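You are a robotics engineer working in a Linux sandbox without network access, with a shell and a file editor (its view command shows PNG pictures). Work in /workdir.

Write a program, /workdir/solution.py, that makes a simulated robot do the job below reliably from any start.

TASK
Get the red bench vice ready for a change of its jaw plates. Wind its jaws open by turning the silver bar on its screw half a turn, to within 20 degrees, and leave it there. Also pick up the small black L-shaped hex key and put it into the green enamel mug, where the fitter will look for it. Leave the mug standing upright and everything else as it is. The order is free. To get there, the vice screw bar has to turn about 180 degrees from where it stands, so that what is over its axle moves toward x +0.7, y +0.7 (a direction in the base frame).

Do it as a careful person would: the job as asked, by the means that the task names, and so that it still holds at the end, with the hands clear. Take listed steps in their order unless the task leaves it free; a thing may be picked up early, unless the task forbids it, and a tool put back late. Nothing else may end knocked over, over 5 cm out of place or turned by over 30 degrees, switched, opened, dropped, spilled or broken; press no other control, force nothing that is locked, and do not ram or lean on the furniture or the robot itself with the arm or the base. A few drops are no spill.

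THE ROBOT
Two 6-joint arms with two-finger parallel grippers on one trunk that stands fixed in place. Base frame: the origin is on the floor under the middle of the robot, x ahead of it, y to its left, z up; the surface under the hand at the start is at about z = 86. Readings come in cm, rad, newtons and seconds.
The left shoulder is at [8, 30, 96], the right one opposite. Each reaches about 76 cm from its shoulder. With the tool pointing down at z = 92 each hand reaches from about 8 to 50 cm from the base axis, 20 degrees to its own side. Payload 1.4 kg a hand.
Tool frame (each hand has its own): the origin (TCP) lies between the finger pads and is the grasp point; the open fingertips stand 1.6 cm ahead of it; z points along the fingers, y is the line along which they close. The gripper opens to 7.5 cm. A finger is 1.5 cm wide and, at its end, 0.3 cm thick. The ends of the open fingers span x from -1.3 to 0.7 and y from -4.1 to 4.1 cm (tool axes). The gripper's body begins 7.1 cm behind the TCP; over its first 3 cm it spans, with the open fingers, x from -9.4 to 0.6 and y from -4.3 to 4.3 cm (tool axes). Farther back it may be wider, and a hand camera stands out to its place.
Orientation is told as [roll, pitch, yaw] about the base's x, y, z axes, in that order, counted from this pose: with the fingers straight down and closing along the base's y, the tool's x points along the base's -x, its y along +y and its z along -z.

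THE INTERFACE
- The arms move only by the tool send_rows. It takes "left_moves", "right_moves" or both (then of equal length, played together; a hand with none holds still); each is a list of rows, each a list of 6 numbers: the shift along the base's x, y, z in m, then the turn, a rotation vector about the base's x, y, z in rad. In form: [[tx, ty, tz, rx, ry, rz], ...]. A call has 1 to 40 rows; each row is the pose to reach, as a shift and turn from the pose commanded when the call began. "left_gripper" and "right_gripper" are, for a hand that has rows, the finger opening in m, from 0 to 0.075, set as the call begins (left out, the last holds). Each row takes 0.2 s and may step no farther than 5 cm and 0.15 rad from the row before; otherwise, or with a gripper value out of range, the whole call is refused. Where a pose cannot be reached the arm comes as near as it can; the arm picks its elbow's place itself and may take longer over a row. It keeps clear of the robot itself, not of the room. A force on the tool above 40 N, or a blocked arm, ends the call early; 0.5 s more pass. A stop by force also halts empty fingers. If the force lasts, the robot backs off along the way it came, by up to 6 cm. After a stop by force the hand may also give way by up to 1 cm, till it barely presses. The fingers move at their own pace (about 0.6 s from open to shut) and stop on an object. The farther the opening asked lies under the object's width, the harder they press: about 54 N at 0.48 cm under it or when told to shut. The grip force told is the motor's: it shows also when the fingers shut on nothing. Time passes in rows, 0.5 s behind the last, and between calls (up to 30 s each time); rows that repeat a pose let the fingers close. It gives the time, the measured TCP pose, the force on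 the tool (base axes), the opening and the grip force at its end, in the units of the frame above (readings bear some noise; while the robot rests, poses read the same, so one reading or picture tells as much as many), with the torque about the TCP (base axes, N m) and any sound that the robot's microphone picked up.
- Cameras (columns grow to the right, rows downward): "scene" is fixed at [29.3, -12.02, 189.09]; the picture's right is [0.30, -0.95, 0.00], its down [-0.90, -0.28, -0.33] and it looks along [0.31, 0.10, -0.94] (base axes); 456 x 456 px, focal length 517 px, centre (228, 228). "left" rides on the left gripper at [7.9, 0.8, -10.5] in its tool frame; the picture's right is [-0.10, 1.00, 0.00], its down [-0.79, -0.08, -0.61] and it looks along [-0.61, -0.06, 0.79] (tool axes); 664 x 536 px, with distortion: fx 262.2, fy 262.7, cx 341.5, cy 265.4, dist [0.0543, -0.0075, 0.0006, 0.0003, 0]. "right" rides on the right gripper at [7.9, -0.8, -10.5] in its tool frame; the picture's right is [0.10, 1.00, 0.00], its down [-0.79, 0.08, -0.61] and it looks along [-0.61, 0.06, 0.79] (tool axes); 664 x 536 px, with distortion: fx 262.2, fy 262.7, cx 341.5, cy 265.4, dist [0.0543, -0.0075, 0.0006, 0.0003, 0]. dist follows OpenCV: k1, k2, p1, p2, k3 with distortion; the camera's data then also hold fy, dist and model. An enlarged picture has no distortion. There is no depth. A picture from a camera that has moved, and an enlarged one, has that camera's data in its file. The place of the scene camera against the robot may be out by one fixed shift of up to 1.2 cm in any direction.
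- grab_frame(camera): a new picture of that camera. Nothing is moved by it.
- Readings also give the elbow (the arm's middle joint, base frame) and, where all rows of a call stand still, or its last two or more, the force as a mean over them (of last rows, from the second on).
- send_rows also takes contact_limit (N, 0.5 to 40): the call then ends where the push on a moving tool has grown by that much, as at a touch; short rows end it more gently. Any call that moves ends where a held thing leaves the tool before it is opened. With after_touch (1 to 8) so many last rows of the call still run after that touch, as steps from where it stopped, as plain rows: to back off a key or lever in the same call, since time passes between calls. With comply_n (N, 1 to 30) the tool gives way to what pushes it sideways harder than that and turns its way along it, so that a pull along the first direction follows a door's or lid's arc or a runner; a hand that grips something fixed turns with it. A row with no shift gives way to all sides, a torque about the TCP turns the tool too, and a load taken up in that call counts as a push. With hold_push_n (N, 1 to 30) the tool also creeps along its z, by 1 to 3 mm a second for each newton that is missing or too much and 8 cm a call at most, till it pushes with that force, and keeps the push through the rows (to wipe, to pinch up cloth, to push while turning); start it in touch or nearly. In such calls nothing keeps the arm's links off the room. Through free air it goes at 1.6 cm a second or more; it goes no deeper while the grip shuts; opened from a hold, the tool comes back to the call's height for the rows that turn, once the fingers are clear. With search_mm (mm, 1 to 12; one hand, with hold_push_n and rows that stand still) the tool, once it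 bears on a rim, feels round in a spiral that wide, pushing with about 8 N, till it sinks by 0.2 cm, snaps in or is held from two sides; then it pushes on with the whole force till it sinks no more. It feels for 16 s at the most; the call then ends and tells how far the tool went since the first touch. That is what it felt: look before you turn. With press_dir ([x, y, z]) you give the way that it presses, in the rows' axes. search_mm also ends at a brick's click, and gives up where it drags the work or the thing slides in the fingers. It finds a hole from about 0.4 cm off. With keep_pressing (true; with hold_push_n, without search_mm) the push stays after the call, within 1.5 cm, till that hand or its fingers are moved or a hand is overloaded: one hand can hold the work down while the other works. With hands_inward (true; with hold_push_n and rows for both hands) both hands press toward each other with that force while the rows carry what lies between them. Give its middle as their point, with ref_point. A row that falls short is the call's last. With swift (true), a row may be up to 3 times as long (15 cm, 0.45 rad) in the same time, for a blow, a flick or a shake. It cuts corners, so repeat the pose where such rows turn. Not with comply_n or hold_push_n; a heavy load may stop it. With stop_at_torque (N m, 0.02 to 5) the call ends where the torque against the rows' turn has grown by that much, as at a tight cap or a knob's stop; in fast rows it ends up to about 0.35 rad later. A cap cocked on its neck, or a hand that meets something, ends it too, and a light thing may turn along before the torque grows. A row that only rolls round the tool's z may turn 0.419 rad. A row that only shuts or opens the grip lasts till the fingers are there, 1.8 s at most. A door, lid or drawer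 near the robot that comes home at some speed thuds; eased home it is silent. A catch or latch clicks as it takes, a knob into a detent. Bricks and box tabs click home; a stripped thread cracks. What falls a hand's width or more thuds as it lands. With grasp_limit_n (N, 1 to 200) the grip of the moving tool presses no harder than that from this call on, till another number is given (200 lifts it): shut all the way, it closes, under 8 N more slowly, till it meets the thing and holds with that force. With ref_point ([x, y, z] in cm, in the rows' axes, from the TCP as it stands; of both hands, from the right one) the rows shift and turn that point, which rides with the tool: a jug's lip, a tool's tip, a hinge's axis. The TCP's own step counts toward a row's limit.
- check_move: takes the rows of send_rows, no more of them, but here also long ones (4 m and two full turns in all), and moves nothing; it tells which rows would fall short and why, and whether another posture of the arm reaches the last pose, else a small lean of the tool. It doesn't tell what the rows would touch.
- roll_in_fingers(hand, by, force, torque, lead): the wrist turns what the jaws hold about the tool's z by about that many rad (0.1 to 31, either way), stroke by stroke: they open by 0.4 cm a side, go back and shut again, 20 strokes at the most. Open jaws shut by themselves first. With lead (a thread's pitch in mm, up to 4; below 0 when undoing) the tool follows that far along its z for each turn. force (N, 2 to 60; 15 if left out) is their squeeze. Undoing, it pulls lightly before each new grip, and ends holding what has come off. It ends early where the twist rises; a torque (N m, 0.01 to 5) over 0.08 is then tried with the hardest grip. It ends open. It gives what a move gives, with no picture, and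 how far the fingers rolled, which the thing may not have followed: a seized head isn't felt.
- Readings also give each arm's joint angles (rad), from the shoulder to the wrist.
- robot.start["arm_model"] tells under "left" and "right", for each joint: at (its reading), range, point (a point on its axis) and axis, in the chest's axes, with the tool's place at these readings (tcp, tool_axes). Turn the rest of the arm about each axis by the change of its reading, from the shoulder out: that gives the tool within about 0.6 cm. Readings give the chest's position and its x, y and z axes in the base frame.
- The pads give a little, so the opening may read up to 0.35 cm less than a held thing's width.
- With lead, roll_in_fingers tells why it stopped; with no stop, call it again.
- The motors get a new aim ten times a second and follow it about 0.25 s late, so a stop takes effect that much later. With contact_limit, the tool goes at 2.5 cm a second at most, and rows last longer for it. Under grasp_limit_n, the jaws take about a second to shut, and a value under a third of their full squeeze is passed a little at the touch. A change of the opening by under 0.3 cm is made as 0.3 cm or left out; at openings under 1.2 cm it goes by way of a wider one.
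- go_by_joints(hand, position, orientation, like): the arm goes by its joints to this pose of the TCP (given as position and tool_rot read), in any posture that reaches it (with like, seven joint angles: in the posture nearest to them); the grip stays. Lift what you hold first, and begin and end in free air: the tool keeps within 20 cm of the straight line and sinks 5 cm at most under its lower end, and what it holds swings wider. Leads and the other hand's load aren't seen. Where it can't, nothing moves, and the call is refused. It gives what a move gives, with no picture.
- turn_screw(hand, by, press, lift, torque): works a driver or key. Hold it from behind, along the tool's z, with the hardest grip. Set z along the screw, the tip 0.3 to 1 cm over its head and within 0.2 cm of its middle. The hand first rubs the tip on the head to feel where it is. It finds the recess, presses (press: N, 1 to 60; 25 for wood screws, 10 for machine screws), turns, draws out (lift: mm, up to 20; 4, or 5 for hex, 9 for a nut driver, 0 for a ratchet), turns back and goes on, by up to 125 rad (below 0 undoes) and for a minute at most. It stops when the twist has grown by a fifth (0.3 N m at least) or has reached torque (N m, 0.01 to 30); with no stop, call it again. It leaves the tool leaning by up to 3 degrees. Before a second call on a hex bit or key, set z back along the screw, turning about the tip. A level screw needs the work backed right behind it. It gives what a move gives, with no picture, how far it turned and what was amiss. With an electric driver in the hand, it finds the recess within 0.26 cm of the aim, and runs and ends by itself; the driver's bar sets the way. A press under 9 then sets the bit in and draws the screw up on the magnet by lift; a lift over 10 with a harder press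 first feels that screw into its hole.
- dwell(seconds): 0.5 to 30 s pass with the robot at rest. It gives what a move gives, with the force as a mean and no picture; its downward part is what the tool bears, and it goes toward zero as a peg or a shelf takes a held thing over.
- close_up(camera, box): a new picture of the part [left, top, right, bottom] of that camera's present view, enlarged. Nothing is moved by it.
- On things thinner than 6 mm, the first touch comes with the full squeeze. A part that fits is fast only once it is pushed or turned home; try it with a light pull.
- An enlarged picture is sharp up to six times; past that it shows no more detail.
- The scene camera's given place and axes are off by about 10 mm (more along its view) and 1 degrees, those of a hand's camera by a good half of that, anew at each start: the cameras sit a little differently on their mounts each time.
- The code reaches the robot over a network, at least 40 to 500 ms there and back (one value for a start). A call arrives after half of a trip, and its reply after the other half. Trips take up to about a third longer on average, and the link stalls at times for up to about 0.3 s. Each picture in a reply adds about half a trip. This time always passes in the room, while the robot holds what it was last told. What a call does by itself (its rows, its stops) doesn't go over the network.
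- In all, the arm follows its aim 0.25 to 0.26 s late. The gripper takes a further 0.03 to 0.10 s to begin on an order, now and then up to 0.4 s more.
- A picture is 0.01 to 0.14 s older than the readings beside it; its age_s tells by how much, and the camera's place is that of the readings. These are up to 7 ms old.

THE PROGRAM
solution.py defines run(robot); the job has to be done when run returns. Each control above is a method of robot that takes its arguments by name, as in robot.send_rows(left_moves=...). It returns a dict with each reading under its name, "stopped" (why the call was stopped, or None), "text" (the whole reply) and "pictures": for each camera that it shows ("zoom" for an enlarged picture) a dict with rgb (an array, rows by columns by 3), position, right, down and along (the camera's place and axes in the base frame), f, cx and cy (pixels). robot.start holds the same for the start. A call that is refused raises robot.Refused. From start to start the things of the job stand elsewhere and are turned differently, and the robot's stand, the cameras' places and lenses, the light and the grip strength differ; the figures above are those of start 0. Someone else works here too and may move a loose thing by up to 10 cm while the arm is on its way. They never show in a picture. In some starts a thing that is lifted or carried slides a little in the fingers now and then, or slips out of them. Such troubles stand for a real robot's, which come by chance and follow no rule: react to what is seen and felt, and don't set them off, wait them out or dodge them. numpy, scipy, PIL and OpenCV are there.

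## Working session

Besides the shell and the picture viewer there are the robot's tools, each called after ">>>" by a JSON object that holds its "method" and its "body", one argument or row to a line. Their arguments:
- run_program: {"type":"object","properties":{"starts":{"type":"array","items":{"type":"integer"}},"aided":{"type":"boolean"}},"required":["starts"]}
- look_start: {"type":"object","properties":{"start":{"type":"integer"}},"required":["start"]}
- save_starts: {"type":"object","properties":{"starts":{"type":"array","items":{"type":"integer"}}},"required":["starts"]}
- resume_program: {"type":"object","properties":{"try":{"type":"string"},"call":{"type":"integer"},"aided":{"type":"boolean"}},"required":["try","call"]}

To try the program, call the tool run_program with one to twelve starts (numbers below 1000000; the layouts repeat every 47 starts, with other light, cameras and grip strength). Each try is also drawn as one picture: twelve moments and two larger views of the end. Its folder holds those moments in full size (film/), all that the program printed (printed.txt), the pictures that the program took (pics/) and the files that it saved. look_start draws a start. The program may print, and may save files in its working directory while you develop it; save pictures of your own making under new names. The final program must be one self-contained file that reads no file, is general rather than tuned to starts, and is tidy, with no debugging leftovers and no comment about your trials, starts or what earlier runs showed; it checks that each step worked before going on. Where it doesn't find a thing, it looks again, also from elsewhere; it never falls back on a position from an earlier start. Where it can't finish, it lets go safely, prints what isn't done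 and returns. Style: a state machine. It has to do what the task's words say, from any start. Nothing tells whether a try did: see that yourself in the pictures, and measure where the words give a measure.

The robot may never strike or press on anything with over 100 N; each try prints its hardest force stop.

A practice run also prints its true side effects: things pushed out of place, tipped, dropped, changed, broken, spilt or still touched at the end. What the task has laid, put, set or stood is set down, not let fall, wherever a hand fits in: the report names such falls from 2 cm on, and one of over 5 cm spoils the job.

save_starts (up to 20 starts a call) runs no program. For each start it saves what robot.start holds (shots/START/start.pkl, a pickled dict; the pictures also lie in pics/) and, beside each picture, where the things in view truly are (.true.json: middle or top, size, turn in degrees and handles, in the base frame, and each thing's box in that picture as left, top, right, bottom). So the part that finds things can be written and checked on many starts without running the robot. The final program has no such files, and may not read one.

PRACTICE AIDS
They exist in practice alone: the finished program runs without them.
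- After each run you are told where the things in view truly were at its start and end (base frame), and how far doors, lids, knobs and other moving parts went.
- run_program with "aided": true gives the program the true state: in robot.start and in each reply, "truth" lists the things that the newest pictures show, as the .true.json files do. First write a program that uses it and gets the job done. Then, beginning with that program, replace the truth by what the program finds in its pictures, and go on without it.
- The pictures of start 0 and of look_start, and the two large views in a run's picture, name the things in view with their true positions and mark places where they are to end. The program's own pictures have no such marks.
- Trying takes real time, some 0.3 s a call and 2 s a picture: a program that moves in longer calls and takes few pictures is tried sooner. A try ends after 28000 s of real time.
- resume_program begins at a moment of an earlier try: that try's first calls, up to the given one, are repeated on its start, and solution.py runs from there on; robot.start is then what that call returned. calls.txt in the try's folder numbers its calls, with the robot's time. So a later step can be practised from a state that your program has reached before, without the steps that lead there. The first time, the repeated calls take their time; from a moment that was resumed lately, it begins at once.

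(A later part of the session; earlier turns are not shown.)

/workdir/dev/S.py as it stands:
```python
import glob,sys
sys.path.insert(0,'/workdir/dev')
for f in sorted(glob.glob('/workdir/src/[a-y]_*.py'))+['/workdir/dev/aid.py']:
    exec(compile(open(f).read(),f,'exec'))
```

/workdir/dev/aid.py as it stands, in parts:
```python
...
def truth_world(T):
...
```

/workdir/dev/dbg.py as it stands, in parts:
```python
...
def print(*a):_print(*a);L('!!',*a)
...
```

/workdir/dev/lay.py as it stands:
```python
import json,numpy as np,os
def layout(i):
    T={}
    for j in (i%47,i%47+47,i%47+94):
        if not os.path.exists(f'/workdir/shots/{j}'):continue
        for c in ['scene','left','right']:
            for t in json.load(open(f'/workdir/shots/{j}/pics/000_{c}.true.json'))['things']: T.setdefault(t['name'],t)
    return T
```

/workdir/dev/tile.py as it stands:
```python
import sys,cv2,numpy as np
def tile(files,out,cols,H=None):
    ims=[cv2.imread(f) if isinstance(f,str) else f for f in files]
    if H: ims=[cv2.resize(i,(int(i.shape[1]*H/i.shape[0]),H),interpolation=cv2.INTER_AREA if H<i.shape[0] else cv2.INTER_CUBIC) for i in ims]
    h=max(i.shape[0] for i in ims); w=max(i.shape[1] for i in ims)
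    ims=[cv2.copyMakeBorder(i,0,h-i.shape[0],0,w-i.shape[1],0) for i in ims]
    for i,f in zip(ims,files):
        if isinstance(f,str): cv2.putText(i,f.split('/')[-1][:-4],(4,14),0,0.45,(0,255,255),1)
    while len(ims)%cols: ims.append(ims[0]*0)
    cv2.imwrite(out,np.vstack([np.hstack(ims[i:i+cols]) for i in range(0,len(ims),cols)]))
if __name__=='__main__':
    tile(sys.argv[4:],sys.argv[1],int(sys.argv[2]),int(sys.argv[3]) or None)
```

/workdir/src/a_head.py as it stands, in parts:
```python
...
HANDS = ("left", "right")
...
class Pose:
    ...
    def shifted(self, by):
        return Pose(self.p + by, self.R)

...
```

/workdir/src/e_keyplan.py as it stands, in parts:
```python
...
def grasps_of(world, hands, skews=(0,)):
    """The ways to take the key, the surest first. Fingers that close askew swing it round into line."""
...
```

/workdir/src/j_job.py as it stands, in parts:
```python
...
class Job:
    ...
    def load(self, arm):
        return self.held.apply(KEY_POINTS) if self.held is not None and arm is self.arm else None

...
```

```bash
cd /workdir/runs; cut -c1-170 023_start6/log.txt | sed -n 1,110p
```

```text
PREPARE t0 call 0
   fit 1 calibrate q [0.9] sh [0.54] s 0.65 d [-0.29  0.05  0.87] [ 0.  -0.2  0.1] prior 0.3
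   fit 2 calibrate q [0.87] sh [0.46] s 0.58 d [ 0.11  0.18 -0.72] [-0.1  0.  -0.1] prior 0.3
SURVEY t27 call 14
   inmug 3 0.38 [79.1   5.44 86.  ]
   findkey 4 5 0.73 [65.27 -9.49 87.67] yaw -6
APPROACH_KEY t27 call 20
   fit 5 sight q [0.83 0.72] sh [1. 1.] s 0.78 d [ 0.7   1.68 -0.25] [ 0.9  2.1 -0.6] prior 2.0
   fit 6 adjust_key q [0.86] sh [1.] s 0.86 d [-0.2   0.02 -0.  ] [-0.2 -0.2 -0. ] prior 0.3
   grasp right at [-1.9 -0.   0. ] leg in tool [-0.71 -0.    0.71] y.z 0.00 open 2.2 bite 0.25 cost 2.3
   arm r shift [0.   0.   0.25] twist [-0.9 -2.1  0.6] scene [0.69 1.68 0.  ] w 2.20 cpu 3
APPROACH_KEY t38 call 23
   fit 7 sight q [0.74 0.72] sh [1. 1.] s 0.73 d [-0.13  0.14  0.09] [-0.5 -1.   0. ] prior 0.5
   fit 8 adjust_key q [0.72] sh [1.] s 0.72 d [-0.04  0.01 -0.  ] [-0.1  0.4  0.1] prior 0.3
   grasp right at [-1.9 -0.   0. ] leg in tool [-0.71  0.    0.71] y.z 0.00 open 2.2 bite 0.25 cost 2.3
   arm r shift [0.   0.   0.16] twist [-0.5 -1.   0.6] scene [0.57 1.82 0.  ] w 2.20 cpu 3
GRASP_KEY t48 call 27
   fit 9 sight q [0.83 0.74] sh [1. 1.] s 0.79 d [ 0.01  0.04 -0.09] [-0.3 -0.1 -0. ] prior 0.4
   fit 10 sight q [0.66 0.7 ] sh [1. 1.] s 0.68 d [-0.01 -0.03  0.06] [ 0.1  0.  -0. ] prior 0.4
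   fit 11 sight q [0.6  0.66] sh [1. 1.] s 0.62 d [ 0.14 -0.26  0.03] [ 0.1 -0.1 -0.1] prior 0.4
   fit 12 measure_hold q [0.81] sh [0.81] s 0.73 d [-0.12  0.02 -0.28] [ 0.   1.4 -0.4] prior 0.6
   arm r shift [-0.14  0.25  0.13] twist [-0.4 -0.9  0.7] scene [0.57 1.82 0.  ] w 0.43 cpu 1
CARRY_KEY t67 call 44
   placing None
   arm r shift [-0.14  0.25  0.13] twist [-0.4 -0.9  0.7] scene [0.57 1.82 0.  ] w 0.43 cpu 0
HAND_OVER t67 call 44
!! HAND_OVER: the right arm was stopped: stopped in row 11 (right hand): the held thing left the tool; the commanded pose is now the measured one
   grasp right at [-1.9 -0.   0. ] leg in tool [-0.71  0.    0.71] y.z 0.00 open 2.2 bite 0.25 cost 2.3
   arm r shift [-0.14  0.25  0.13] twist [-0.4 -0.9  0.7] scene [0.57 1.82 0.  ] w 0.00 cpu 2
RECOVER t74 call 45
!! RECOVER: the key is not in the fingers
   arm r shift [-0.14  0.25  0.13] twist [-0.4 -0.9  0.7] scene [0.57 1.82 0.  ] w 0.00 cpu 0
RECOVER t74 call 45
   arm r shift [-0.14  0.25  0.13] twist [-0.4 -0.9  0.7] scene [0.57 1.82 0.  ] w 0.00 cpu 0
SURVEY t74 call 45
   inmug 13 0.37 [79.67  7.24 86.  ]
   findkey 14 5 0.20 [58.79 -3.19 87.94] yaw 91
   findkey 15 15 0.76 [77.66 -6.6  86.27] yaw -41
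   findkey 16 2 0.73 [77.65 -5.9  86.27] yaw -38
APPROACH_KEY t79 call 53
   fit 17 sight q [0.87] sh [1.] s 0.84 d [ 0.34  0.32 -1.8 ] [0.3 1.  1.5] prior 1.0
   fit 18 adjust_key q [0.85] sh [1.] s 0.84 d [-0.23  0.16 -0.  ] [-0.  -0.1 -0. ] prior 0.3
   drag right [71.56 -1.69 87.39] [-8.24 -1.01  0.  ] cost 4.3
   arm r shift [0.   0.   1.93] twist [-0.6 -1.8 -0.9] scene [1.08 1.87 0.  ] w 0.00 cpu 2
DRAG_KEY t97 call 58
   fit 19 sight q [0.83] sh [1.] s 0.83 d [ 0.02  0.03 -0.05] [ 0.2  0.1 -0.5] prior 0.4
   fit 20 sight q [0.82] sh [1.] s 0.82 d [0.34 0.04 0.15] [0.2 0.3 0.1] prior 0.4
   fit 21 sight q [0.84] sh [0.98] s 0.84 d [ 0.04 -0.11 -0.1 ] [ 0.1  0.1 -0.3] prior 0.3
   arm r shift [-0.4   0.05  0.71] twist [-1.  -2.3 -0.1] scene [1.08 1.87 0.  ] w 0.00 cpu 1
SURVEY t114 call 72
   inmug 22 0.38 [80.18  7.3  86.  ]
   findkey 23 14 0.71 [73.59 -4.93 86.27] yaw -23
   findkey 24 2 0.52 [73.62 -4.96 86.27] yaw -23
   findkey 25 14 0.38 [69.44 37.32 86.27] yaw -0
   findkey 26 2 0.36 [69.39 37.6  86.27] yaw 2
   findkey 27 14 0.48 [ 71.72 -16.18  86.27] yaw -168
   findkey 28 2 0.21 [ 81.2  -14.1   86.27] yaw 13
   findkey 29 14 0.47 [105.07  -4.85  86.27] yaw 101
   findkey 30 2 0.50 [105.1   -4.88  86.27] yaw 101
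   findkey 31 14 0.31 [82.52 34.53 86.27] yaw 180
   findkey 32 14 0.39 [108.39 -20.89  86.27] yaw 102
   findkey 33 2 0.43 [108.5  -20.86  86.27] yaw 101
   inmug 34 0.37 [80.09  7.3  86.  ]
   findkey 35 14 0.76 [73.42 -5.33 86.27] yaw -23
   findkey 36 2 0.68 [73.85 -5.08 86.27] yaw -23
   findkey 37 14 0.32 [69.77 37.32 86.27] yaw -0
   findkey 38 14 0.47 [ 71.73 -16.19  86.27] yaw -168
   findkey 39 2 0.17 [ 73.39 -15.79  86.27] yaw -168
   findkey 40 14 0.47 [105.07  -4.85  86.27] yaw 101
   findkey 41 2 0.50 [105.1   -4.87  86.27] yaw 101
   findkey 42 14 0.32 [82.52 34.53 86.27] yaw 180
   findkey 43 14 0.39 [108.39 -20.86  86.27] yaw 102
   findkey 44 2 0.43 [108.55 -20.97  86.27] yaw 101
APPROACH_KEY t144 call 103
   fit 45 sight q [0.88] sh [0.91] s 0.83 d [ 0.82 -0.47 -0.52] [-3.2 -1.3 -0.8] prior 1.0
   fit 46 adjust_key q [0.88] sh [0.9] s 0.84 d [ 0.02 -0.01 -0.  ] [-0.1  0.1  0. ] prior 0.3
   grasp left at [-4.6 -0.  -0. ] leg in tool [-0.38  0.    0.92] y.z 0.00 open 2.2 bite 0.25 cost 3.5
   arm r shift [0.   0.   1.28] twist [ 2.2 -1.1  0.6] scene [2.3  1.39 0.  ] w 2.20 cpu 1
APPROACH_KEY t171 call 106
   fit 47 sight q [0.82] sh [1.] s 0.81 d [-0.32 -0.84 -0.1 ] [-3.3  2.1 -0.2] prior 1.0
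   fit 48 adjust_key q [0.84] sh [1.] s 0.84 d [-0.02  0.02 -0.  ] [0.  0.1 0.2] prior 0.3
   grasp left at [-3.2  0.  -0. ] leg in tool [-0.38  0.    0.92] y.z 0.00 open 2.2 bite 0.25 cost 4.4
   arm l shift [0.   0.   0.16] twist [ 3.3 -2.1  0.2] scene [1.98 0.55 0.  ] w 2.23 cpu 1
GRASP_KEY t190 call 111
   fit 49 sight q [0.36] sh [1.] s 0.32 d [-0.94 -0.7   1.46] [0.9 4.3 3. ] prior 0.9
   fit 50 measure_hold q [0.72] sh [0.82] s 0.64 d [-0.33 -0.06 -0.19] [ 0.3 -8.7 -1.2] prior 0.6
   arm l shift [ 0.    0.   -0.75] twist [ 3.3 -2.1  0.2] scene [1.98 0.55 0.  ] w 0.47 cpu 1
CARRY_KEY t206 call 124
   placing None
   arm l shift [ 0.    0.   -0.75] twist [ 3.3 -2.1  0.2] scene [1.98 0.55 0.  ] w 0.47 cpu 0
HAND_OVER t206 call 124
   fit 51 measure_hold q [0.79] sh [0.78] s 0.69 d [-0.46 -0.03 -0.07] [ 0.4 -0.1 -0.8] prior 0.6
   fit 52 sight q [0.49 0.84] sh [1.  0.9] s 0.63 d [ 0.23 -0.19 -0.42] [ 1.7 -3.4  0.1] prior 1.0
   fit 53 sight q [0.5  0.83] sh [1.   0.91] s 0.65 d [-0.02  0.01 -0.06] [ 0.  -0.4  0. ] prior 0.3
   fit 54 sight q [0.61 0.62] sh [1.   0.81] s 0.54 d [ 0.21 -0.14  0.91] [1.1 2.3 0.3] prior 0.4
   fit 55 sight q [0.46 0.86] sh [0.94 0.95] s 0.62 d [ 0.01 -0.05 -0.69] [ 0.4 -1.2  0.2] prior 0.4
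   fit 56 measure_hold q [0.68] sh [0.23] s 0.29 d [-1.09  0.02 -0.51] [ 3.4 -3.8 -0.1] prior 0.6
   grasp right at [-7.9  0.  -0. ] leg in tool [-0.87 -0.    0.5 ] y.z 0.98 open 3.0 bite 1.30 cost 2.0
   arm r shift [-0.36  0.37  1.54] twist [-1.1  1.6 -0.1] scene [1.98 0.55 0.  ] w 0.43 cpu 4
CARRY_KEY t244 call 147
   placing None
   arm r shift [-0.36  0.37  1.54] twist [-1.1  1.6 -0.1] scene [1.98 0.55 0.  ] w 0.43 cpu 0
HAND_OVER t244 call 147
   fit 57 measure_hold q [0.59] sh [0.16] s 0.24 d [ 0.01 -0.02 -0.06] [0.9 1.9 0.2] prior 0.6
   fit 58 sight q [0.68 0.42] sh [0.64 1.  ] s 0.46 d [-0.36 -1.18 -0.4 ] [ 2.2  0.6 -3.5] prior 1.0
   fit 59 sight q [0.71 0.42] sh [0.5 1. ] s 0.46 d [ 0.06 -0.04  0.01] [0.2 0.1 0. ] prior 0.3
   fit 60 sight q [0.73 0.48] sh [0.81 1.  ] s 0.54 d [ 0.21 -0.07 -0.4 ] [0.2 0.6 3.8] prior 0.5
   fit 61 sight q [0.76 0.63] sh [0.68 1.  ] s 0.60 d [-0.14 -0.55  0.34] [0.6 0.6 2.6] prior 0.4
!! HAND_OVER: the left hand did not get to its place
   grasp right at [-7.9  0.  -0. ] leg in tool [-0.87 -0.    0.5 ] y.z 0.98 open 3.0 bite 1.30 cost 2.0
```

View /workdir/runs/023_start6/film.png

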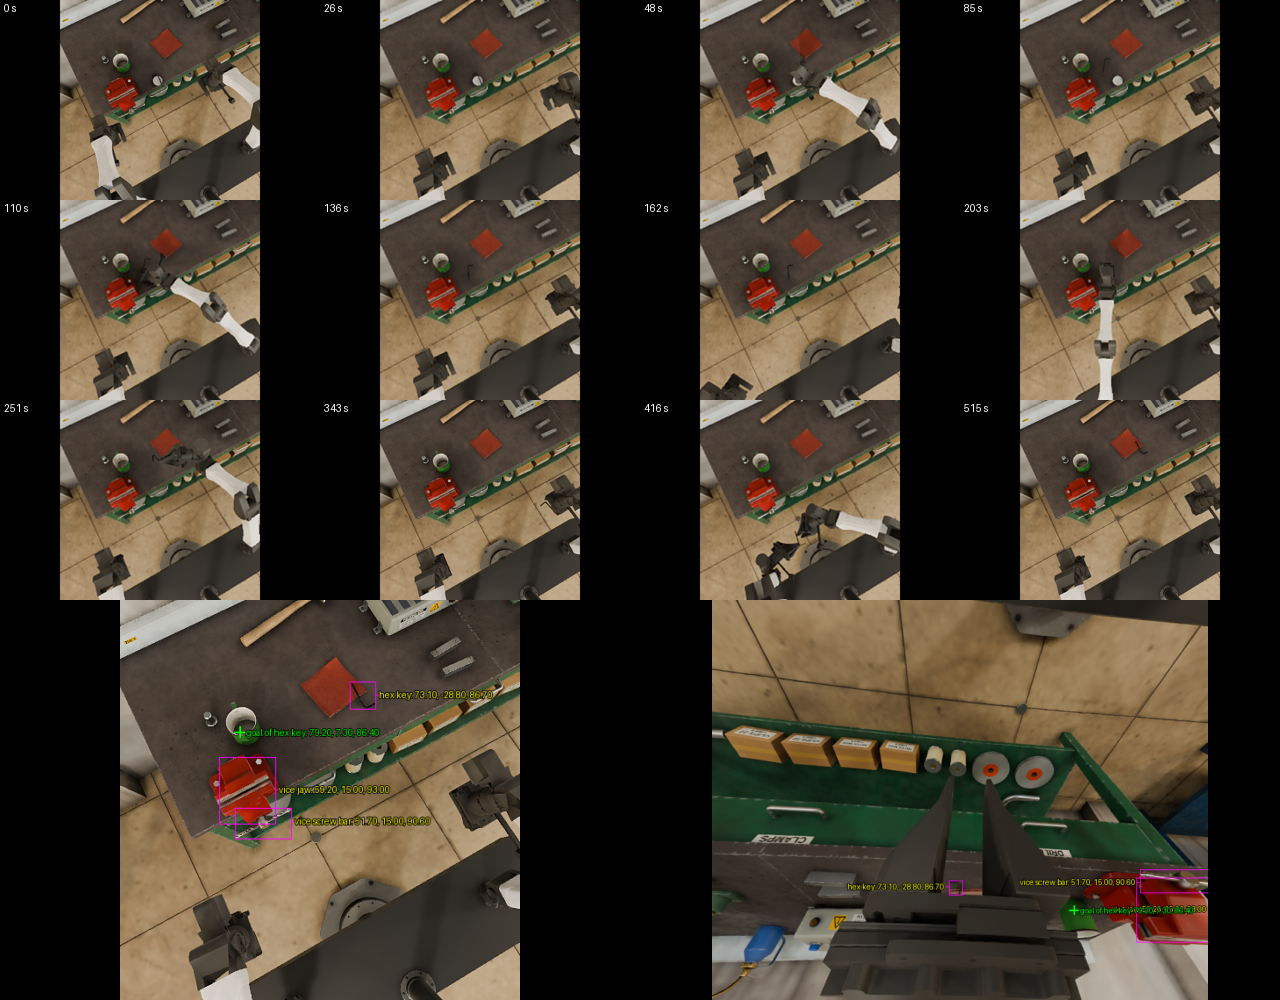

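```bash
cd /workdir/runs/023_start6; sed -n 22,42p moves.txt | cut -c1-150; python3 ../../dev/tile.py /tmp/t.png 4 330 o014.jpg o017.jpg o019.jpg o021.jpg o052.jpg o055.jpg o058.jpg o061.jpg; cd ../../dev; python3 - <<'E'
from S import *
for n in (53,58,72):
    w=load('/workdir/runs/023_start6/world%03d.pkl'%n);print(n,w.disc,w.key.p,w.mug,w.vice.p,[(p.p,h) for p,h in w.clutter])
E
```

```text
42 t66 r rows 4 last [-1.44  0.03  4.97] pos [61.49 -7.46 94.97] F [ 3.9  1.4 -0.6] w 0.43 
45 t74 r rows 14 last [ 9.19 -7.41  0.39] pos [71.61 -9.63 95.9 ] F [0.3 1.1 0.3] w 0.00 stopped in row 11 (right hand): the held thing left the tool;
46 t79 r rows 18 last [-46.67 -20.61   3.  ] pos [ 25.18 -30.1   98.9 ] F [1.8 0.9 2.3] w 0.00 
54 t91 r rows 15 last [36.26 13.92 -0.54] pos [ 60.9  -16.74  98.47] F [-7.9 -2.5 -1.4] w 0.00 
55 t93 r rows 7 last [ 9.95 13.92 -8.38] pos [71.34 -2.73 90.68] F [-4.5 -1.8  0. ] w 0.00 
58 t97 r rows 5 last [ 0.35  0.71 -1.59] pos [71.67 -1.91 89.18] F [-11.7  -5.2   0.7] w 0.00 
61 t100 r rows 4 last [-0.28  0.38 -2.31] pos [71.48 -1.59 87.05] F [-2.9 -1.6  1.9] w 0.00 
64 t104 r rows 3 last [ 0.76 -0.58 -0.4 ] pos [72.03 -1.61 86.81] F [-8.4 -2.8  1.2] w 0.00 
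67 t106 r rows 2 last [-0.12 -0.37 -1.41] pos [72.19 -1.69 86.75] F [0.3 0.6 3.8] w 0.00 
68 t108 r rows 2 last [-0.  -0.  -0.3] pos [72.27 -1.65 86.73] F [-2.1 -0.5  4.2] w 0.00 
69 t109 r rows 2 last [-0.  -0.  -0.3] pos [72.33 -1.6  86.71] F [-1.7 -0.2  4.3] w 0.00 
70 t110 r rows 2 last [-0.  -0.  -0.3] pos [72.43 -1.61 86.68] F [-4.2 -0.8  4.1] w 0.00 
71 t112 r rows 10 last [-8.11 -0.7   1.6 ] pos [64.94 -2.5  86.79] F [5.2 2.3 1. ] w 0.00 
72 t114 r rows 4 last [1.37 0.3  5.35] pos [64.91 -2.68 89.  ] F [-0.8 -0.2 -2.7] w 0.00 
73 t118 r rows 16 last [-23.46 -22.51  11.39] pos [ 42.09 -24.99 101.62] F [5.7 1.  2.4] w 0.00 
74 t120 r rows 9 last [-16.73  -4.71  -1.48] pos [ 25.24 -29.78 100.22] F [3.  0.4 2.1] w 0.00 
89 t143 l rows 6 last [-3.51 10.69 -0.2 ] pos [ 21.84  41.01 100.26] F [1.4 1.2 1.5] w 7.49 
90 t144 r rows 6 last [ -3.52 -10.77  -0.26] pos [ 21.56 -40.68 100.1 ] F [-0.7  1.3 -1.9] w 0.00 
104 t169 r rows 24 last [45.41 35.72 -5.69] pos [66.76 -5.13 94.99] F [-6.7 -4.8  0.3] w 2.20 
107 t176 r rows 18 last [-41.66 -25.14   5.4 ] pos [ 25.42 -30.06  99.7 ] F [3.4 0.9 2.2] w 2.20 
108 t182 l rows 24 last [ 39.85 -40.08   0.88] pos [ 61.43   0.96 101.79] F [ 2.  -0.3  1. ] w 2.23 
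53 [61.45 -5.89 87.4 ] [77.65 -5.9  86.27] [79.67  7.24 86.  ] [52.36 15.18 90.6 ] [(array([109.16, -17.95,  86.  ]), array([ 2.22, 13.55,  6.  ])), (array([ 89.09, -56.26,  86.  ]), array([15.67,  6.44,  6.  ])), (array([ 74.59, -60.18,  86.  ]), array([1.8 , 5.15, 6.  ])), (array([ 79.97, -22.1 ,  86.  ]), array([7.66, 7.54, 1.8 ])), (array([ 67.46, -60.22,  86.  ]), array([5.22, 1.8 , 6.  ])), (array([97.21, 39.25, 86.  ]), array([ 4.77, 13.75,  6.  ])), (array([88.64, 14.7 , 86.  ]), array([1.8 , 2.19, 6.  ]))]
58 [61.96 -5.84 87.4 ] [77.94 -5.68 86.28] [80.18  7.3  86.  ] [52.88 15.23 90.6 ] [(array([109.68, -17.89,  86.  ]), array([ 2.22, 13.55,  6.  ])), (array([ 89.6, -56.2,  86. ]), array([15.67,  6.44,  6.  ])), (array([ 75.1 , -60.12,  86.  ]), array([1.8 , 5.15, 6.  ])), (array([ 80.48, -22.05,  86.  ]), array([7.66, 7.54, 1.8 ])), (array([ 67.97, -60.17,  86.  ]), array([5.22, 1.8 , 6.  ])), (array([97.72, 39.31, 86.  ]), array([ 4.77, 13.75,  6.  ])), (array([89.15, 14.76, 86.  ]), array([1.8 , 2.19, 6.  ]))]
72 [61.96 -5.84 87.4 ] [77.94 -5.68 86.28] [80.18  7.3  86.  ] [52.88 15.23 90.6 ] [(array([109.68, -17.89,  86.  ]), array([ 2.22, 13.55,  6.  ])), (array([ 89.6, -56.2,  86. ]), array([15.67,  6.44,  6.  ])), (array([ 75.1 , -60.12,  86.  ]), array([1.8 , 5.15, 6.  ])), (array([ 80.48, -22.05,  86.  ]), array([7.66, 7.54, 1.8 ])), (array([ 67.97, -60.17,  86.  ]), array([5.22, 1.8 , 6.  ])), (array([97.72, 39.31, 86.  ]), array([ 4.77, 13.75,  6.  ])), (array([89.15, 14.76, 86.  ]), array([1.8 , 2.19, 6.  ]))]
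```

View /tmp/t.png

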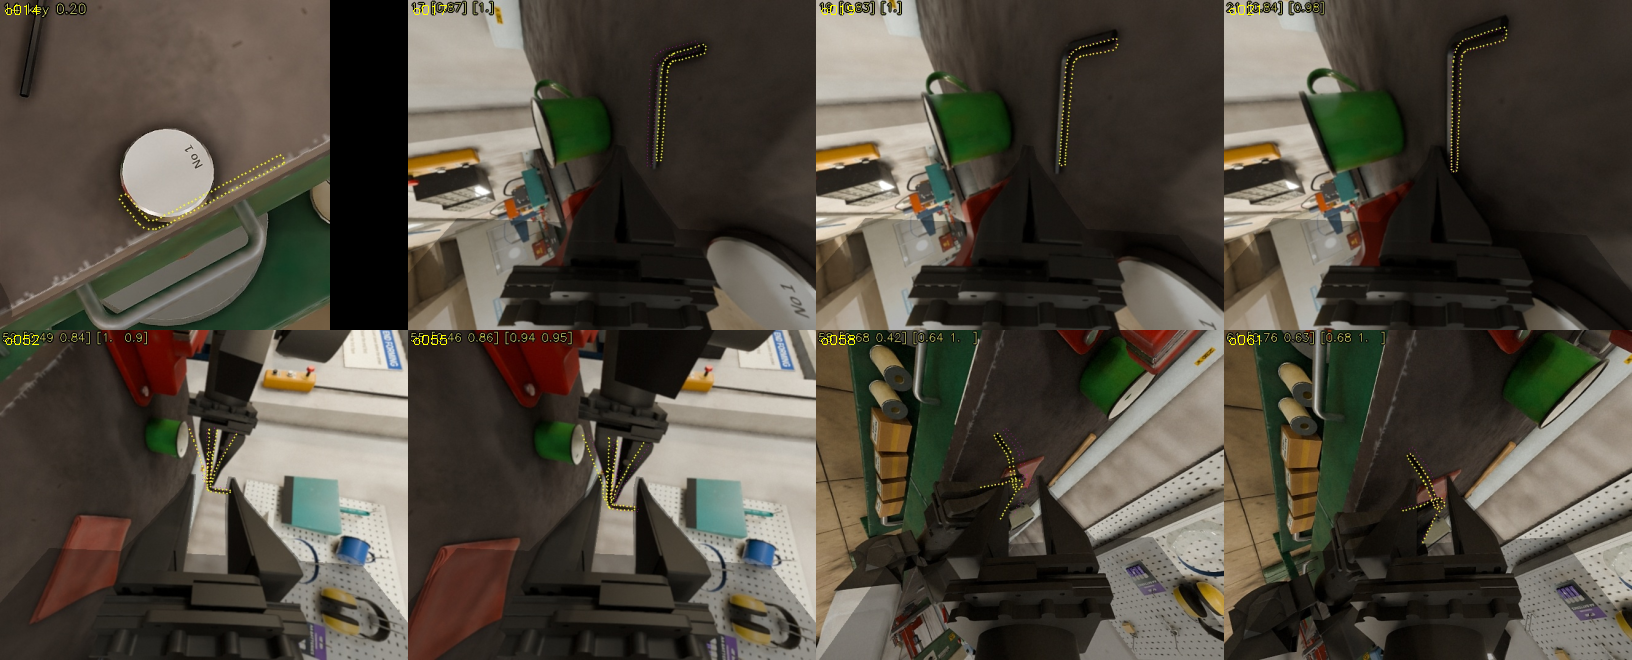

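```bash
cd /workdir/runs; cut -c1-150 023_start36/log.txt | sed -n 4,75p; grep -n "" 023_start36/moves.txt | sed -n 22,46p | cut -c1-130
```

```text
SURVEY t27 call 14
   inmug 3 0.34 [49.33 12.88 86.  ]
   findkey 4 5 0.85 [64.4   8.3  87.67] yaw 82
APPROACH_KEY t27 call 20
   fit 5 sight q [0.98 0.67] sh [1. 1.] s 0.84 d [-2.17  0.14 -0.38] [-0.2  1.2  1.8] prior 2.0
   fit 6 adjust_key q [0.97] sh [1.] s 0.97 d [ 0.01 -0.01  0.  ] [-0.  0. -0.] prior 0.3
   grasp left at [-1.9 -0.   0. ] leg in tool [ 0.71  0.   -0.71] y.z 0.34 open 2.2 bite 0.60 cost 3.3
   arm l shift [0.   0.   0.43] twist [ 0.2 -1.2 -1.8] scene [-2.16  0.21  0.  ] w 0.00 cpu 2
APPROACH_KEY t39 call 23
   fit 7 sight q [0.73 0.73] sh [1. 1.] s 0.71 d [ 0.47  0.89 -0.64] [-3.8  3.3 -1.1] prior 1.0
   fit 8 adjust_key q [0.77] sh [1.] s 0.76 d [ 0.04 -0.05  0.  ] [ 0.  -0.  -0.9] prior 0.3
   drag left [62.25  8.35 88.97] [-1.39  7.88  0.  ] cost 2.8
   arm l shift [0.   0.   0.98] twist [ 4.1 -4.5 -0.8] scene [-1.67  1.15  0.  ] w 0.00 cpu 3
DRAG_KEY t56 call 29
   fit 9 sight q [0.96 0.67] sh [1. 1.] s 0.83 d [ 0.64 -0.34  0.15] [ 2.4 -2.   0.6] prior 1.0
   fit 10 sight q [0.96 0.67] sh [1. 1.] s 0.84 d [-0.09 -0.32  0.01] [ 0.4 -0.  -0.3] prior 0.4
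   fit 11 sight q [0.95 0.66] sh [0.97 1.  ] s 0.82 d [ 0.14 -0.11 -0.01] [ 0.5 -0.1  0.3] prior 0.3
   arm l shift [-0.69  0.78  1.13] twist [ 0.9 -2.4 -1.4] scene [-1.67  1.15  0.  ] w 0.00 cpu 1
SURVEY t75 call 44
   inmug 12 0.34 [45.77 21.45 86.  ]
   findkey 13 5 0.89 [60.99  9.98 87.67] yaw 95
APPROACH_KEY t79 call 50
   fit 14 sight q [0.73 0.75] sh [1. 1.] s 0.72 d [-0.35  0.1  -0.  ] [-2.7  1.6 -4.3] prior 1.0
   fit 15 adjust_key q [0.77] sh [1.] s 0.76 d [-0.14  0.16 -0.  ] [-0.  -0.1  1.3] prior 0.3
   grasp left at [-1.9  0.  -0. ] leg in tool [ 0.71 -0.   -0.71] y.z 0.17 open 2.2 bite 0.80 cost 1.9
   arm l shift [0.   0.   1.14] twist [ 3.7 -4.   2.9] scene [-1.34  0.45  0.  ] w 2.21 cpu 1
GRASP_KEY t91 call 54
   fit 16 sight q [0.7  0.72] sh [1. 1.] s 0.69 d [-0.37 -0.09  0.55] [-0.2  0.7  0.5] prior 0.5
   fit 17 sight q [0.68 0.73] sh [1.   0.93] s 0.66 d [-0.16 -0.28  0.33] [1.8 0.7 1.4] prior 0.3
   fit 18 sight q [0.69 0.74] sh [1.   0.84] s 0.68 d [ 0.01  0.01 -0.02] [ 0.5 -0.3  0.4] prior 0.4
   fit 19 measure_hold q [0.74] sh [0.61] s 0.57 d [-0.35  0.01  0.2 ] [-9.1  2.3 -0.2] prior 0.6
   arm l shift [0.53 0.34 0.28] twist [ 1.4 -5.1  0.6] scene [-1.34  0.45  0.  ] w 0.42 cpu 1
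CARRY_KEY t108 call 69
   placing lift 0.4 cost 0.4
   fit 20 sight q [0.76 0.  ] sh [0.95 0.  ] s 0.46 d [ 0.68 -0.24 -0.14] [-1.  -2.7  0.3] prior 1.0
   fit 21 measure_hold q [0.71] sh [0.63] s 0.56 d [0.05 0.01 0.07] [-5.   4.9  0. ] prior 0.6
   arm l shift [0.   0.   0.45] twist [ 2.4 -2.3  0.3] scene [-1.2  -0.14  0.  ] w 0.42 cpu 1
INSERT_KEY t119 call 75
   placing lift 0.4 cost 0.4
   fit 22 sight q [0.66 0.8 ] sh [0.82 1.  ] s 0.67 d [ 0.03 -0.27  0.12] [ 0.5  0.3 -0. ] prior 0.5
   fit 23 measure_hold q [0.77] sh [0.62] s 0.60 d [ 0.1  -0.01 -0.14] [ 0.3 -5.2  0.5] prior 0.6
   arm l shift [-0.03  0.26  0.33] twist [ 1.8 -2.6  0.3] scene [-1.2  -0.14  0.  ] w 1.64 cpu 1
SURVEY t137 call 86
   inmug 24 0.47 [46.26 20.27 86.  ]
   findkey 25 5 0.23 [63.96  6.81 86.42] yaw -1
   findkey 26 15 0.25 [80.17  5.64 86.27] yaw -79
   findkey 27 14 0.32 [77.37 19.99 86.27] yaw 101
   findkey 28 14 0.30 [27.79 -7.2  86.27] yaw -88
   findkey 29 14 0.34 [91.62 22.96 86.27] yaw 12
   findkey 30 2 0.35 [91.92 23.   86.27] yaw 12
   findkey 31 14 0.31 [77.37 19.98 86.27] yaw 101
   findkey 32 14 0.31 [39.25 28.33 86.27] yaw -174
   findkey 33 14 0.28 [77.35 19.91 86.27] yaw -169
WATCH_BAR t141 call 101
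   fit 34 sight q [0.56 0.52] sh [0.58 1.  ] s 0.44 d [ 0.53 -0.98  0.85] [0.4 1.  0.1] prior 1.0
   bar 35 exp 0 got 2.2 true 0.0
   arm r shift [ 0.    0.   -0.87] twist [-0.4 -1.  -0.1] scene [-0.68 -1.11  0.  ] w 0.00 cpu 1
PUSH_BAR t168 call 104
   arm r shift [ 0.    0.   -0.87] twist [-0.4 -1.  -0.1] scene [-0.68 -1.11  0.  ] w 0.00 cpu 0
WATCH_BAR t182 call 111
   fit 36 sight q [0.69 0.44] sh [0.96 1.  ] s 0.61 d [-0.04 -0.44  0.22] [ 2.1 -0.6  0. ] prior 0.6
   bar 37 exp 77 got 76.9 true 74.5
   arm r shift [ 0.   0.  -1.1] twist [-2.4 -0.4 -0.1] scene [-0.72 -1.55  0.  ] w 0.00 cpu 1
PUSH_BAR t186 call 114
   arm r shift [ 0.   0.  -1.1] twist [-2.4 -0.4 -0.1] scene [-0.72 -1.55  0.  ] w 0.00 cpu 0
WATCH_BAR t206 call 123
   fit 38 sight q [0.66 0.47] sh [0.96 1.  ] s 0.60 d [-0.58 -0.16  0.05] [-0.8 -0.3  0.7] prior 1.0
   bar 39 exp 184 got 179.5 true 179.5
   arm r shift [ 0.    0.   -1.15] twist [-1.6 -0.1 -0.7] scene [-1.3 -1.7  0. ] w 0.00 cpu 1
FINISH t211 call 126
!! Done: the key is in the mug and the bar has turned 177 degrees.
   arm r shift [ 0.    0.   -1.15] twist [-1.6 -0.1 -0.7] scene [-1.3 -1.7  0. ] w 0.00 cpu 0
22:42 t70 l rows 2 last [-0.01  0.   -0.3 ] pos [63.08  7.61 87.84] F [ 1.1 -0.2  2.4] w 0.00 
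23:43 t73 l rows 10 last [-1.3   8.22  0.09] pos [61.63 14.98 87.41] F [ 6.7 -3.   1.8] w 0.00 
24:44 t75 l rows 4 last [ 0.33 -0.7   4.88] pos [61.56 14.9  90.22] F [-0.8 -0.5 -2.3] w 0.00 
25:45 t79 l rows 16 last [-36.71  15.13   8.76] pos [ 25.59  29.92 100.5 ] F [ 1.  -1.9  2.9] w 0.00 
26:51 t87 l rows 16 last [ 33.86 -19.51  -6.86] pos [59.02 11.39 93.69] F [-11.9   2.4  -2.7] w 2.21 
27:54 t91 l rows 4 last [ 1.54 -1.   -1.69] pos [60.37  9.71 91.41] F [7.2 0.9 0.3] w 2.21 
28:57 t94 l rows 3 last [-0.19 -0.78 -1.32] pos [60.38  9.4  90.48] F [-4.4  1.  -0.6] w 2.21 
29:60 t97 l rows 4 last [ 0.06 -0.59 -1.33] pos [60.41  8.54 89.44] F [-5.3  1.3 -0.6] w 2.21 
30:63 t101 l rows 4 last [ 0.27 -0.27  0.06] pos [60.54  8.21 88.5 ] F [ 8.6 -0.4  0.3] w 2.21 
31:64 t102 l rows 2 last [-0.11  0.13 -1.33] pos [60.53  8.36 88.22] F [5.5 0.  2.3] w 2.21 
32:65 t104 l rows 4 last [0. 0. 0.] pos [60.53  8.36 88.22] F [3.6 0.7 2.1] w 0.44 
33:66 t105 l rows 5 last [-0.14 -0.21  2.49] pos [60.36  8.04 90.68] F [-4.8  1.8  0.1] w 0.42 
34:67 t107 l rows 4 last [-0.48  2.22  4.48] pos [59.76 10.4  92.69] F [ 1.9 -0.3 -2.6] w 0.42 
35:70 t113 l rows 16 last [-11.13   7.6   13.92] pos [ 48.9   17.72 108.24] F [-8.1 -1.4 -5.4] w 0.42 
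36:71 t116 l rows 13 last [-2.75  4.76 -3.29] pos [ 46.02  22.36 104.96] F [2.7 0.3 0.2] w 0.42 
37:76 t123 l rows 8 last [-0.8  -3.11 -1.1 ] pos [ 45.1   19.89 104.62] F [0.8 0.3 2.5] w 0.42 
38:79 t126 l rows 2 last [ 0.23 -0.79 -0.91] pos [ 45.3   19.03 103.63] F [0.  0.8 1.2] w 0.42 
39:80 t127 l rows 2 last [-0.21  0.37  1.99] pos [ 45.07  19.09 104.6 ] F [ 1.3 -0.2 -1.8] w 0.42 
40:81 t128 l rows 2 last [ 0.24 -0.18 -1.7 ] pos [ 45.21  19.01 104.22] F [2.5 0.6 1.9] w 0.42 
41:84 t133 l rows 10 last [-0.18  0.24 -8.89] pos [45.2  19.11 95.17] F [ 0.6 -0.3  1.6] w 0.42 
42:85 t134 l rows 4 last [0. 0. 0.] pos [45.21 19.14 95.18] F [-1.1 -1.   2.2] w 1.64 
43:86 t137 l rows 8 last [ 0.16 -0.21  9.52] pos [ 45.29  18.98 104.4 ] F [-3.8 -0.2 -2.4] w 1.64 
44:87 t140 l rows 14 last [-18.34   9.34  -3.87] pos [ 27.58  28.13 100.38] F [ 0.9 -1.1  1.6] w 1.64 
45:88 t141 l rows 2 last [-2.09  1.73 -0.41] pos [ 25.46  29.92 100.12] F [2.8 0.4 2.1] w 1.64 
46:102 t167 r rows 31 last [27.07 10.73 -8.38] pos [ 52.25 -19.29  91.73] F [-1.   0.6  1.6] w 0.00 
```

```bash
cd /workdir/runs/023_start36; ls film; sed -n 10,24p moves.txt | cut -c1-130;  python3 ../../dev/tile.py /tmp/t.png 4 330 o005.jpg o007.jpg o009.jpg o011.jpg $(ls film/*| sed -n 2,5p)
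```

```text
00_0s.png
01_18s.png
02_38s.png
03_55s.png
04_73s.png
05_87s.png
06_104s.png
07_127s.png
08_142s.png
09_158s.png
10_191s.png
11_215s.png
14 t27 r rows 3 last [-5.26  0.   -3.02] pos [ 25.37 -29.85 100.06] F [0.1 0.3 1.3] w 7.50 
21 t38 l rows 18 last [ 38.48 -18.28  -5.97] pos [63.38 12.02 94.3 ] F [4.8 0.3 0.7] w 0.00 
24 t45 l rows 18 last [-3.97 -0.45  5.54] pos [ 59.71  11.44 100.07] F [ 7.1 -1.2  3.8] w 2.21 
25 t46 l rows 4 last [ 0.29 -1.39 -4.94] pos [59.88 10.34 95.06] F [-11.7   1.6  -2.9] w 2.21 
28 t55 l rows 18 last [ 0.75 -1.17  4.77] pos [60.18  8.55 99.65] F [-12.3   0.5  -3. ] w 0.00 
29 t56 l rows 5 last [ 1.77 -0.55 -8.45] pos [62.34  7.89 91.54] F [ 7.  -1.3  1. ] w 0.00 
32 t60 l rows 4 last [ 0.52 -0.38 -1.63] pos [62.82  7.86 89.68] F [-0.1  0.4  0.5] w 0.00 
35 t63 l rows 3 last [-0.33 -0.13 -1.27] pos [62.69  7.62 88.8 ] F [1.  0.3 1.1] w 0.00 
38 t66 l rows 2 last [ 0.56 -0.12  0.27] pos [63.04  7.56 88.82] F [-8.  1.  0.] w 0.00 
39 t67 l rows 2 last [-0.31  0.06 -0.82] pos [63.05  7.62 88.37] F [ 3.2 -0.5  0.2] w 0.00 
40 t68 l rows 2 last [-0.01  0.   -0.3 ] pos [63.06  7.61 88.08] F [2.  0.7 0.6] w 0.00 
41 t69 l rows 2 last [-0.01  0.   -0.3 ] pos [63.01  7.61 87.86] F [1.5 0.  2.3] w 0.00 
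42 t70 l rows 2 last [-0.01  0.   -0.3 ] pos [63.08  7.61 87.84] F [ 1.1 -0.2  2.4] w 0.00 
43 t73 l rows 10 last [-1.3   8.22  0.09] pos [61.63 14.98 87.41] F [ 6.7 -3.   1.8] w 0.00 
44 t75 l rows 4 last [ 0.33 -0.7   4.88] pos [61.56 14.9  90.22] F [-0.8 -0.5 -2.3] w 0.00 
```

View /tmp/t.png

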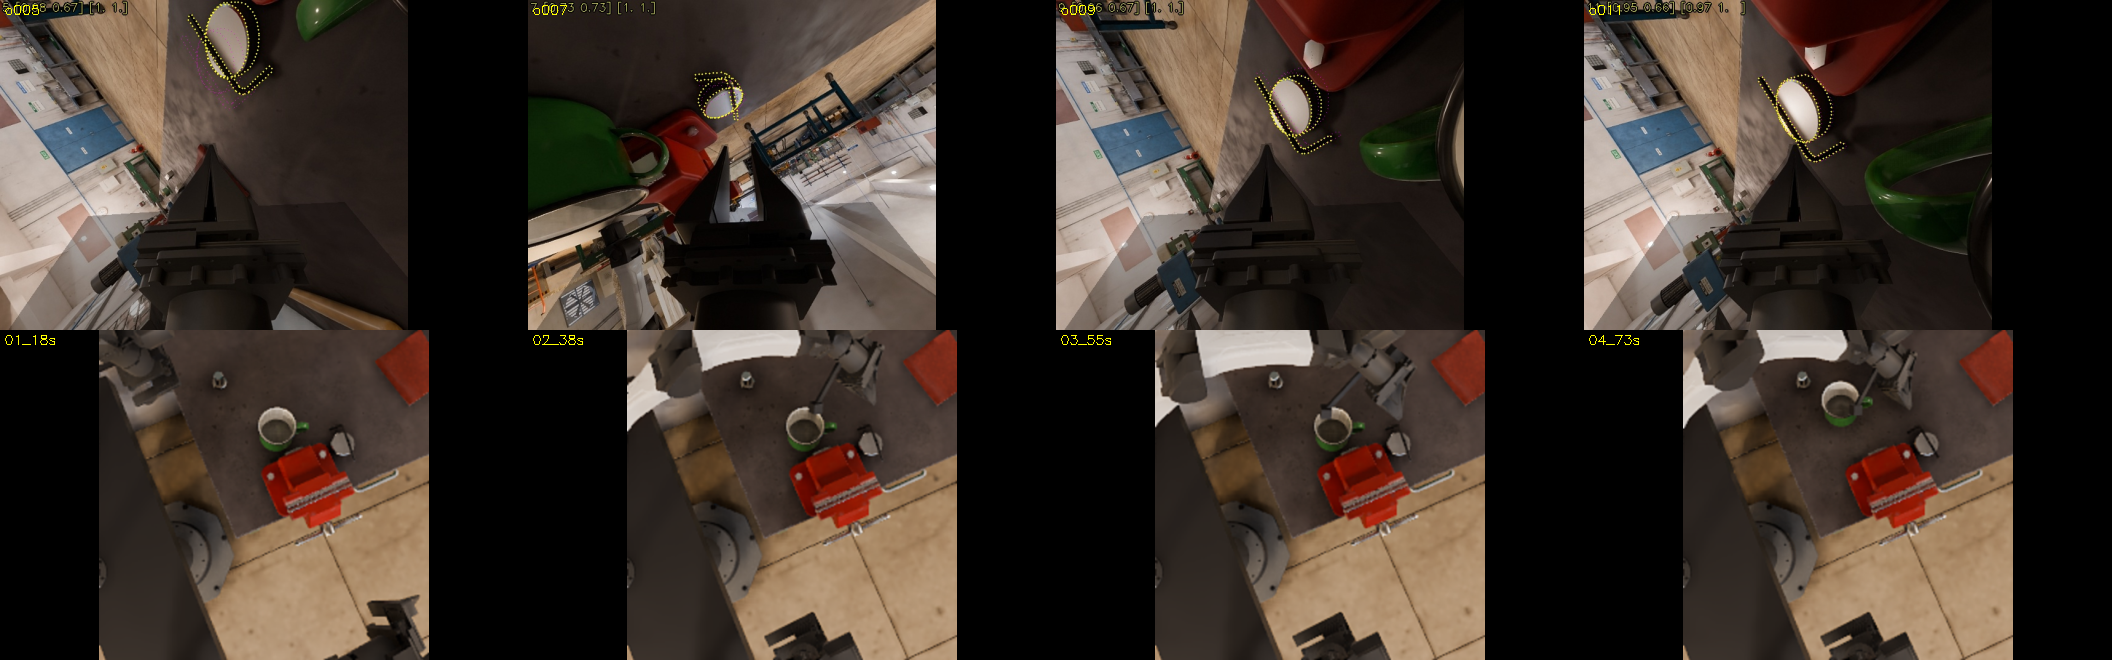

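```bash
cd /workdir/dev; cat > t0.py <<'E'
from S import *
from lay import layout
wt=truth_world(layout(36).values())
for w in (wt,load('/workdir/runs/023_start36/world023.pkl'),load('/workdir/runs/023_start36/world029.pkl')):
    print(w.key.p,np.degrees(w.key.yaw).round(),w.key.R[2],w.mug,np.degrees(w.handle).round(),w.vice.p,w.disc,len(grasps_of(w,HANDS)))
    for name,v in (('no mug',replace(w,mug=w.mug+[0,50,0])),('no vice',replace(w,vice=w.vice.shifted(np.array([-5,-10,0]))))):
        print('   ',name,len(grasps_of(v,HANDS)),end='')
    print('   skew',len(grasps_of(w,HANDS,(15,-15))),len(grasps_of(w,HANDS,(8,-8))))
E
python3 t0.py; cut -c1-150 ../runs/023_start26/log.txt | grep -v "arm \|findkey" | sed -n 4,42p
```

```text
[64.07  8.34 87.7 ] 84.0 [ 0.   -0.45  0.9 ] [48.7 12.6 86. ] -19.0 [ 50.  -13.   90.6] [62.3  4.  87.4] 2
    no mug 10    no vice 25   skew 0 8
[62.24  8.5  87.67] 82.0 [-0.   -0.42  0.91] [47.17 13.09 86.  ] -22.0 [ 47.92 -12.44  90.6 ] [60.31  4.2  87.4 ] 3
    no mug 10    no vice 20   skew 0 8
[62.84  9.39 87.67] 81.0 [-0.   -0.42  0.91] [47.65 14.04 86.  ] -22.0 [ 48.4 -11.5  90.6] [60.8   5.15 87.4 ] 0
    no mug 8    no vice 21   skew 0 8
SURVEY t26 call 14
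   inmug 3 0.37 [65.96 26.06 86.  ]
APPROACH_KEY t26 call 20
   fit 5 sight q [0.69 0.77] sh [1. 1.] s 0.71 d [-0.42  0.53  0.95] [ 2.1 -4.9  1.3] prior 2.0
   fit 6 adjust_key q [0.71] sh [1.] s 0.71 d [ 0.    0.01 -0.  ] [-0.1  0.   0.1] prior 0.3
   grasp right at [-7.9 -0.   0. ] leg in tool [-0.61  0.    0.79] y.z 0.34 open 2.2 bite 0.80 cost 1.5
APPROACH_KEY t36 call 23
   fit 7 sight q [0.6  0.71] sh [1. 1.] s 0.63 d [0.63 0.39 0.29] [-1.2  1.   0.4] prior 0.6
   fit 8 adjust_key q [0.59] sh [1.] s 0.59 d [0.03 0.02 0.  ] [-0.2  0.1  0.1] prior 0.3
   grasp right at [-7.9 -0.  -0. ] leg in tool [-0.61  0.    0.79] y.z 0.34 open 2.2 bite 0.80 cost 1.5
GRASP_KEY t42 call 27
   fit 9 sight q [0.58 0.69] sh [1. 1.] s 0.62 d [-0.04  0.09 -0.11] [-0.1  0.5  0.2] prior 0.4
   fit 10 sight q [-0.08  0.77] sh [1. 1.] s 0.27 d [-0.1   0.04 -0.01] [ 0.1 -0.7 -0. ] prior 0.4
!! GRASP_KEY: the key is not where it was seen before
RECOVER t47 call 32
SURVEY t49 call 33
   inmug 11 0.36 [66.26 27.   86.  ]
APPROACH_KEY t53 call 41
   fit 15 sight q [0.86 0.83] sh [1. 1.] s 0.83 d [ 0.42 -0.58 -0.23] [ 2.1 -0.4  3.5] prior 0.8
   fit 16 adjust_key q [0.84] sh [1.] s 0.84 d [ 0.   -0.03 -0.  ] [-0.3  0.1 -0.1] prior 0.3
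   grasp right at [-3.2 -0.  -0. ] leg in tool [-0.38 -0.    0.92] y.z 0.00 open 2.2 bite 0.25 cost 3.1
GRASP_KEY t67 call 45
   fit 17 measure_hold q [0.74] sh [0.86] s 0.67 d [ 0.27  0.02 -0.41] [-1.8 -4.4 -0.6] prior 0.6
CARRY_KEY t80 call 56
   placing None
HAND_OVER t80 call 56
!! HAND_OVER: the hands cannot meet to pass the key
   grasp right at [-3.2 -0.  -0. ] leg in tool [-0.38 -0.    0.92] y.z 0.00 open 2.2 bite 0.25 cost 3.1
RECOVER t80 call 56
SURVEY t80 call 56
CARRY_KEY t86 call 59
   placing None
HAND_OVER t86 call 59
!! HAND_OVER: the hands cannot meet to pass the key
   grasp right at [-3.2 -0.  -0. ] leg in tool [-0.38 -0.    0.92] y.z 0.00 open 2.2 bite 0.25 cost 3.1
RECOVER t86 call 59
SURVEY t86 call 59
CARRY_KEY t86 call 61
   placing None
```

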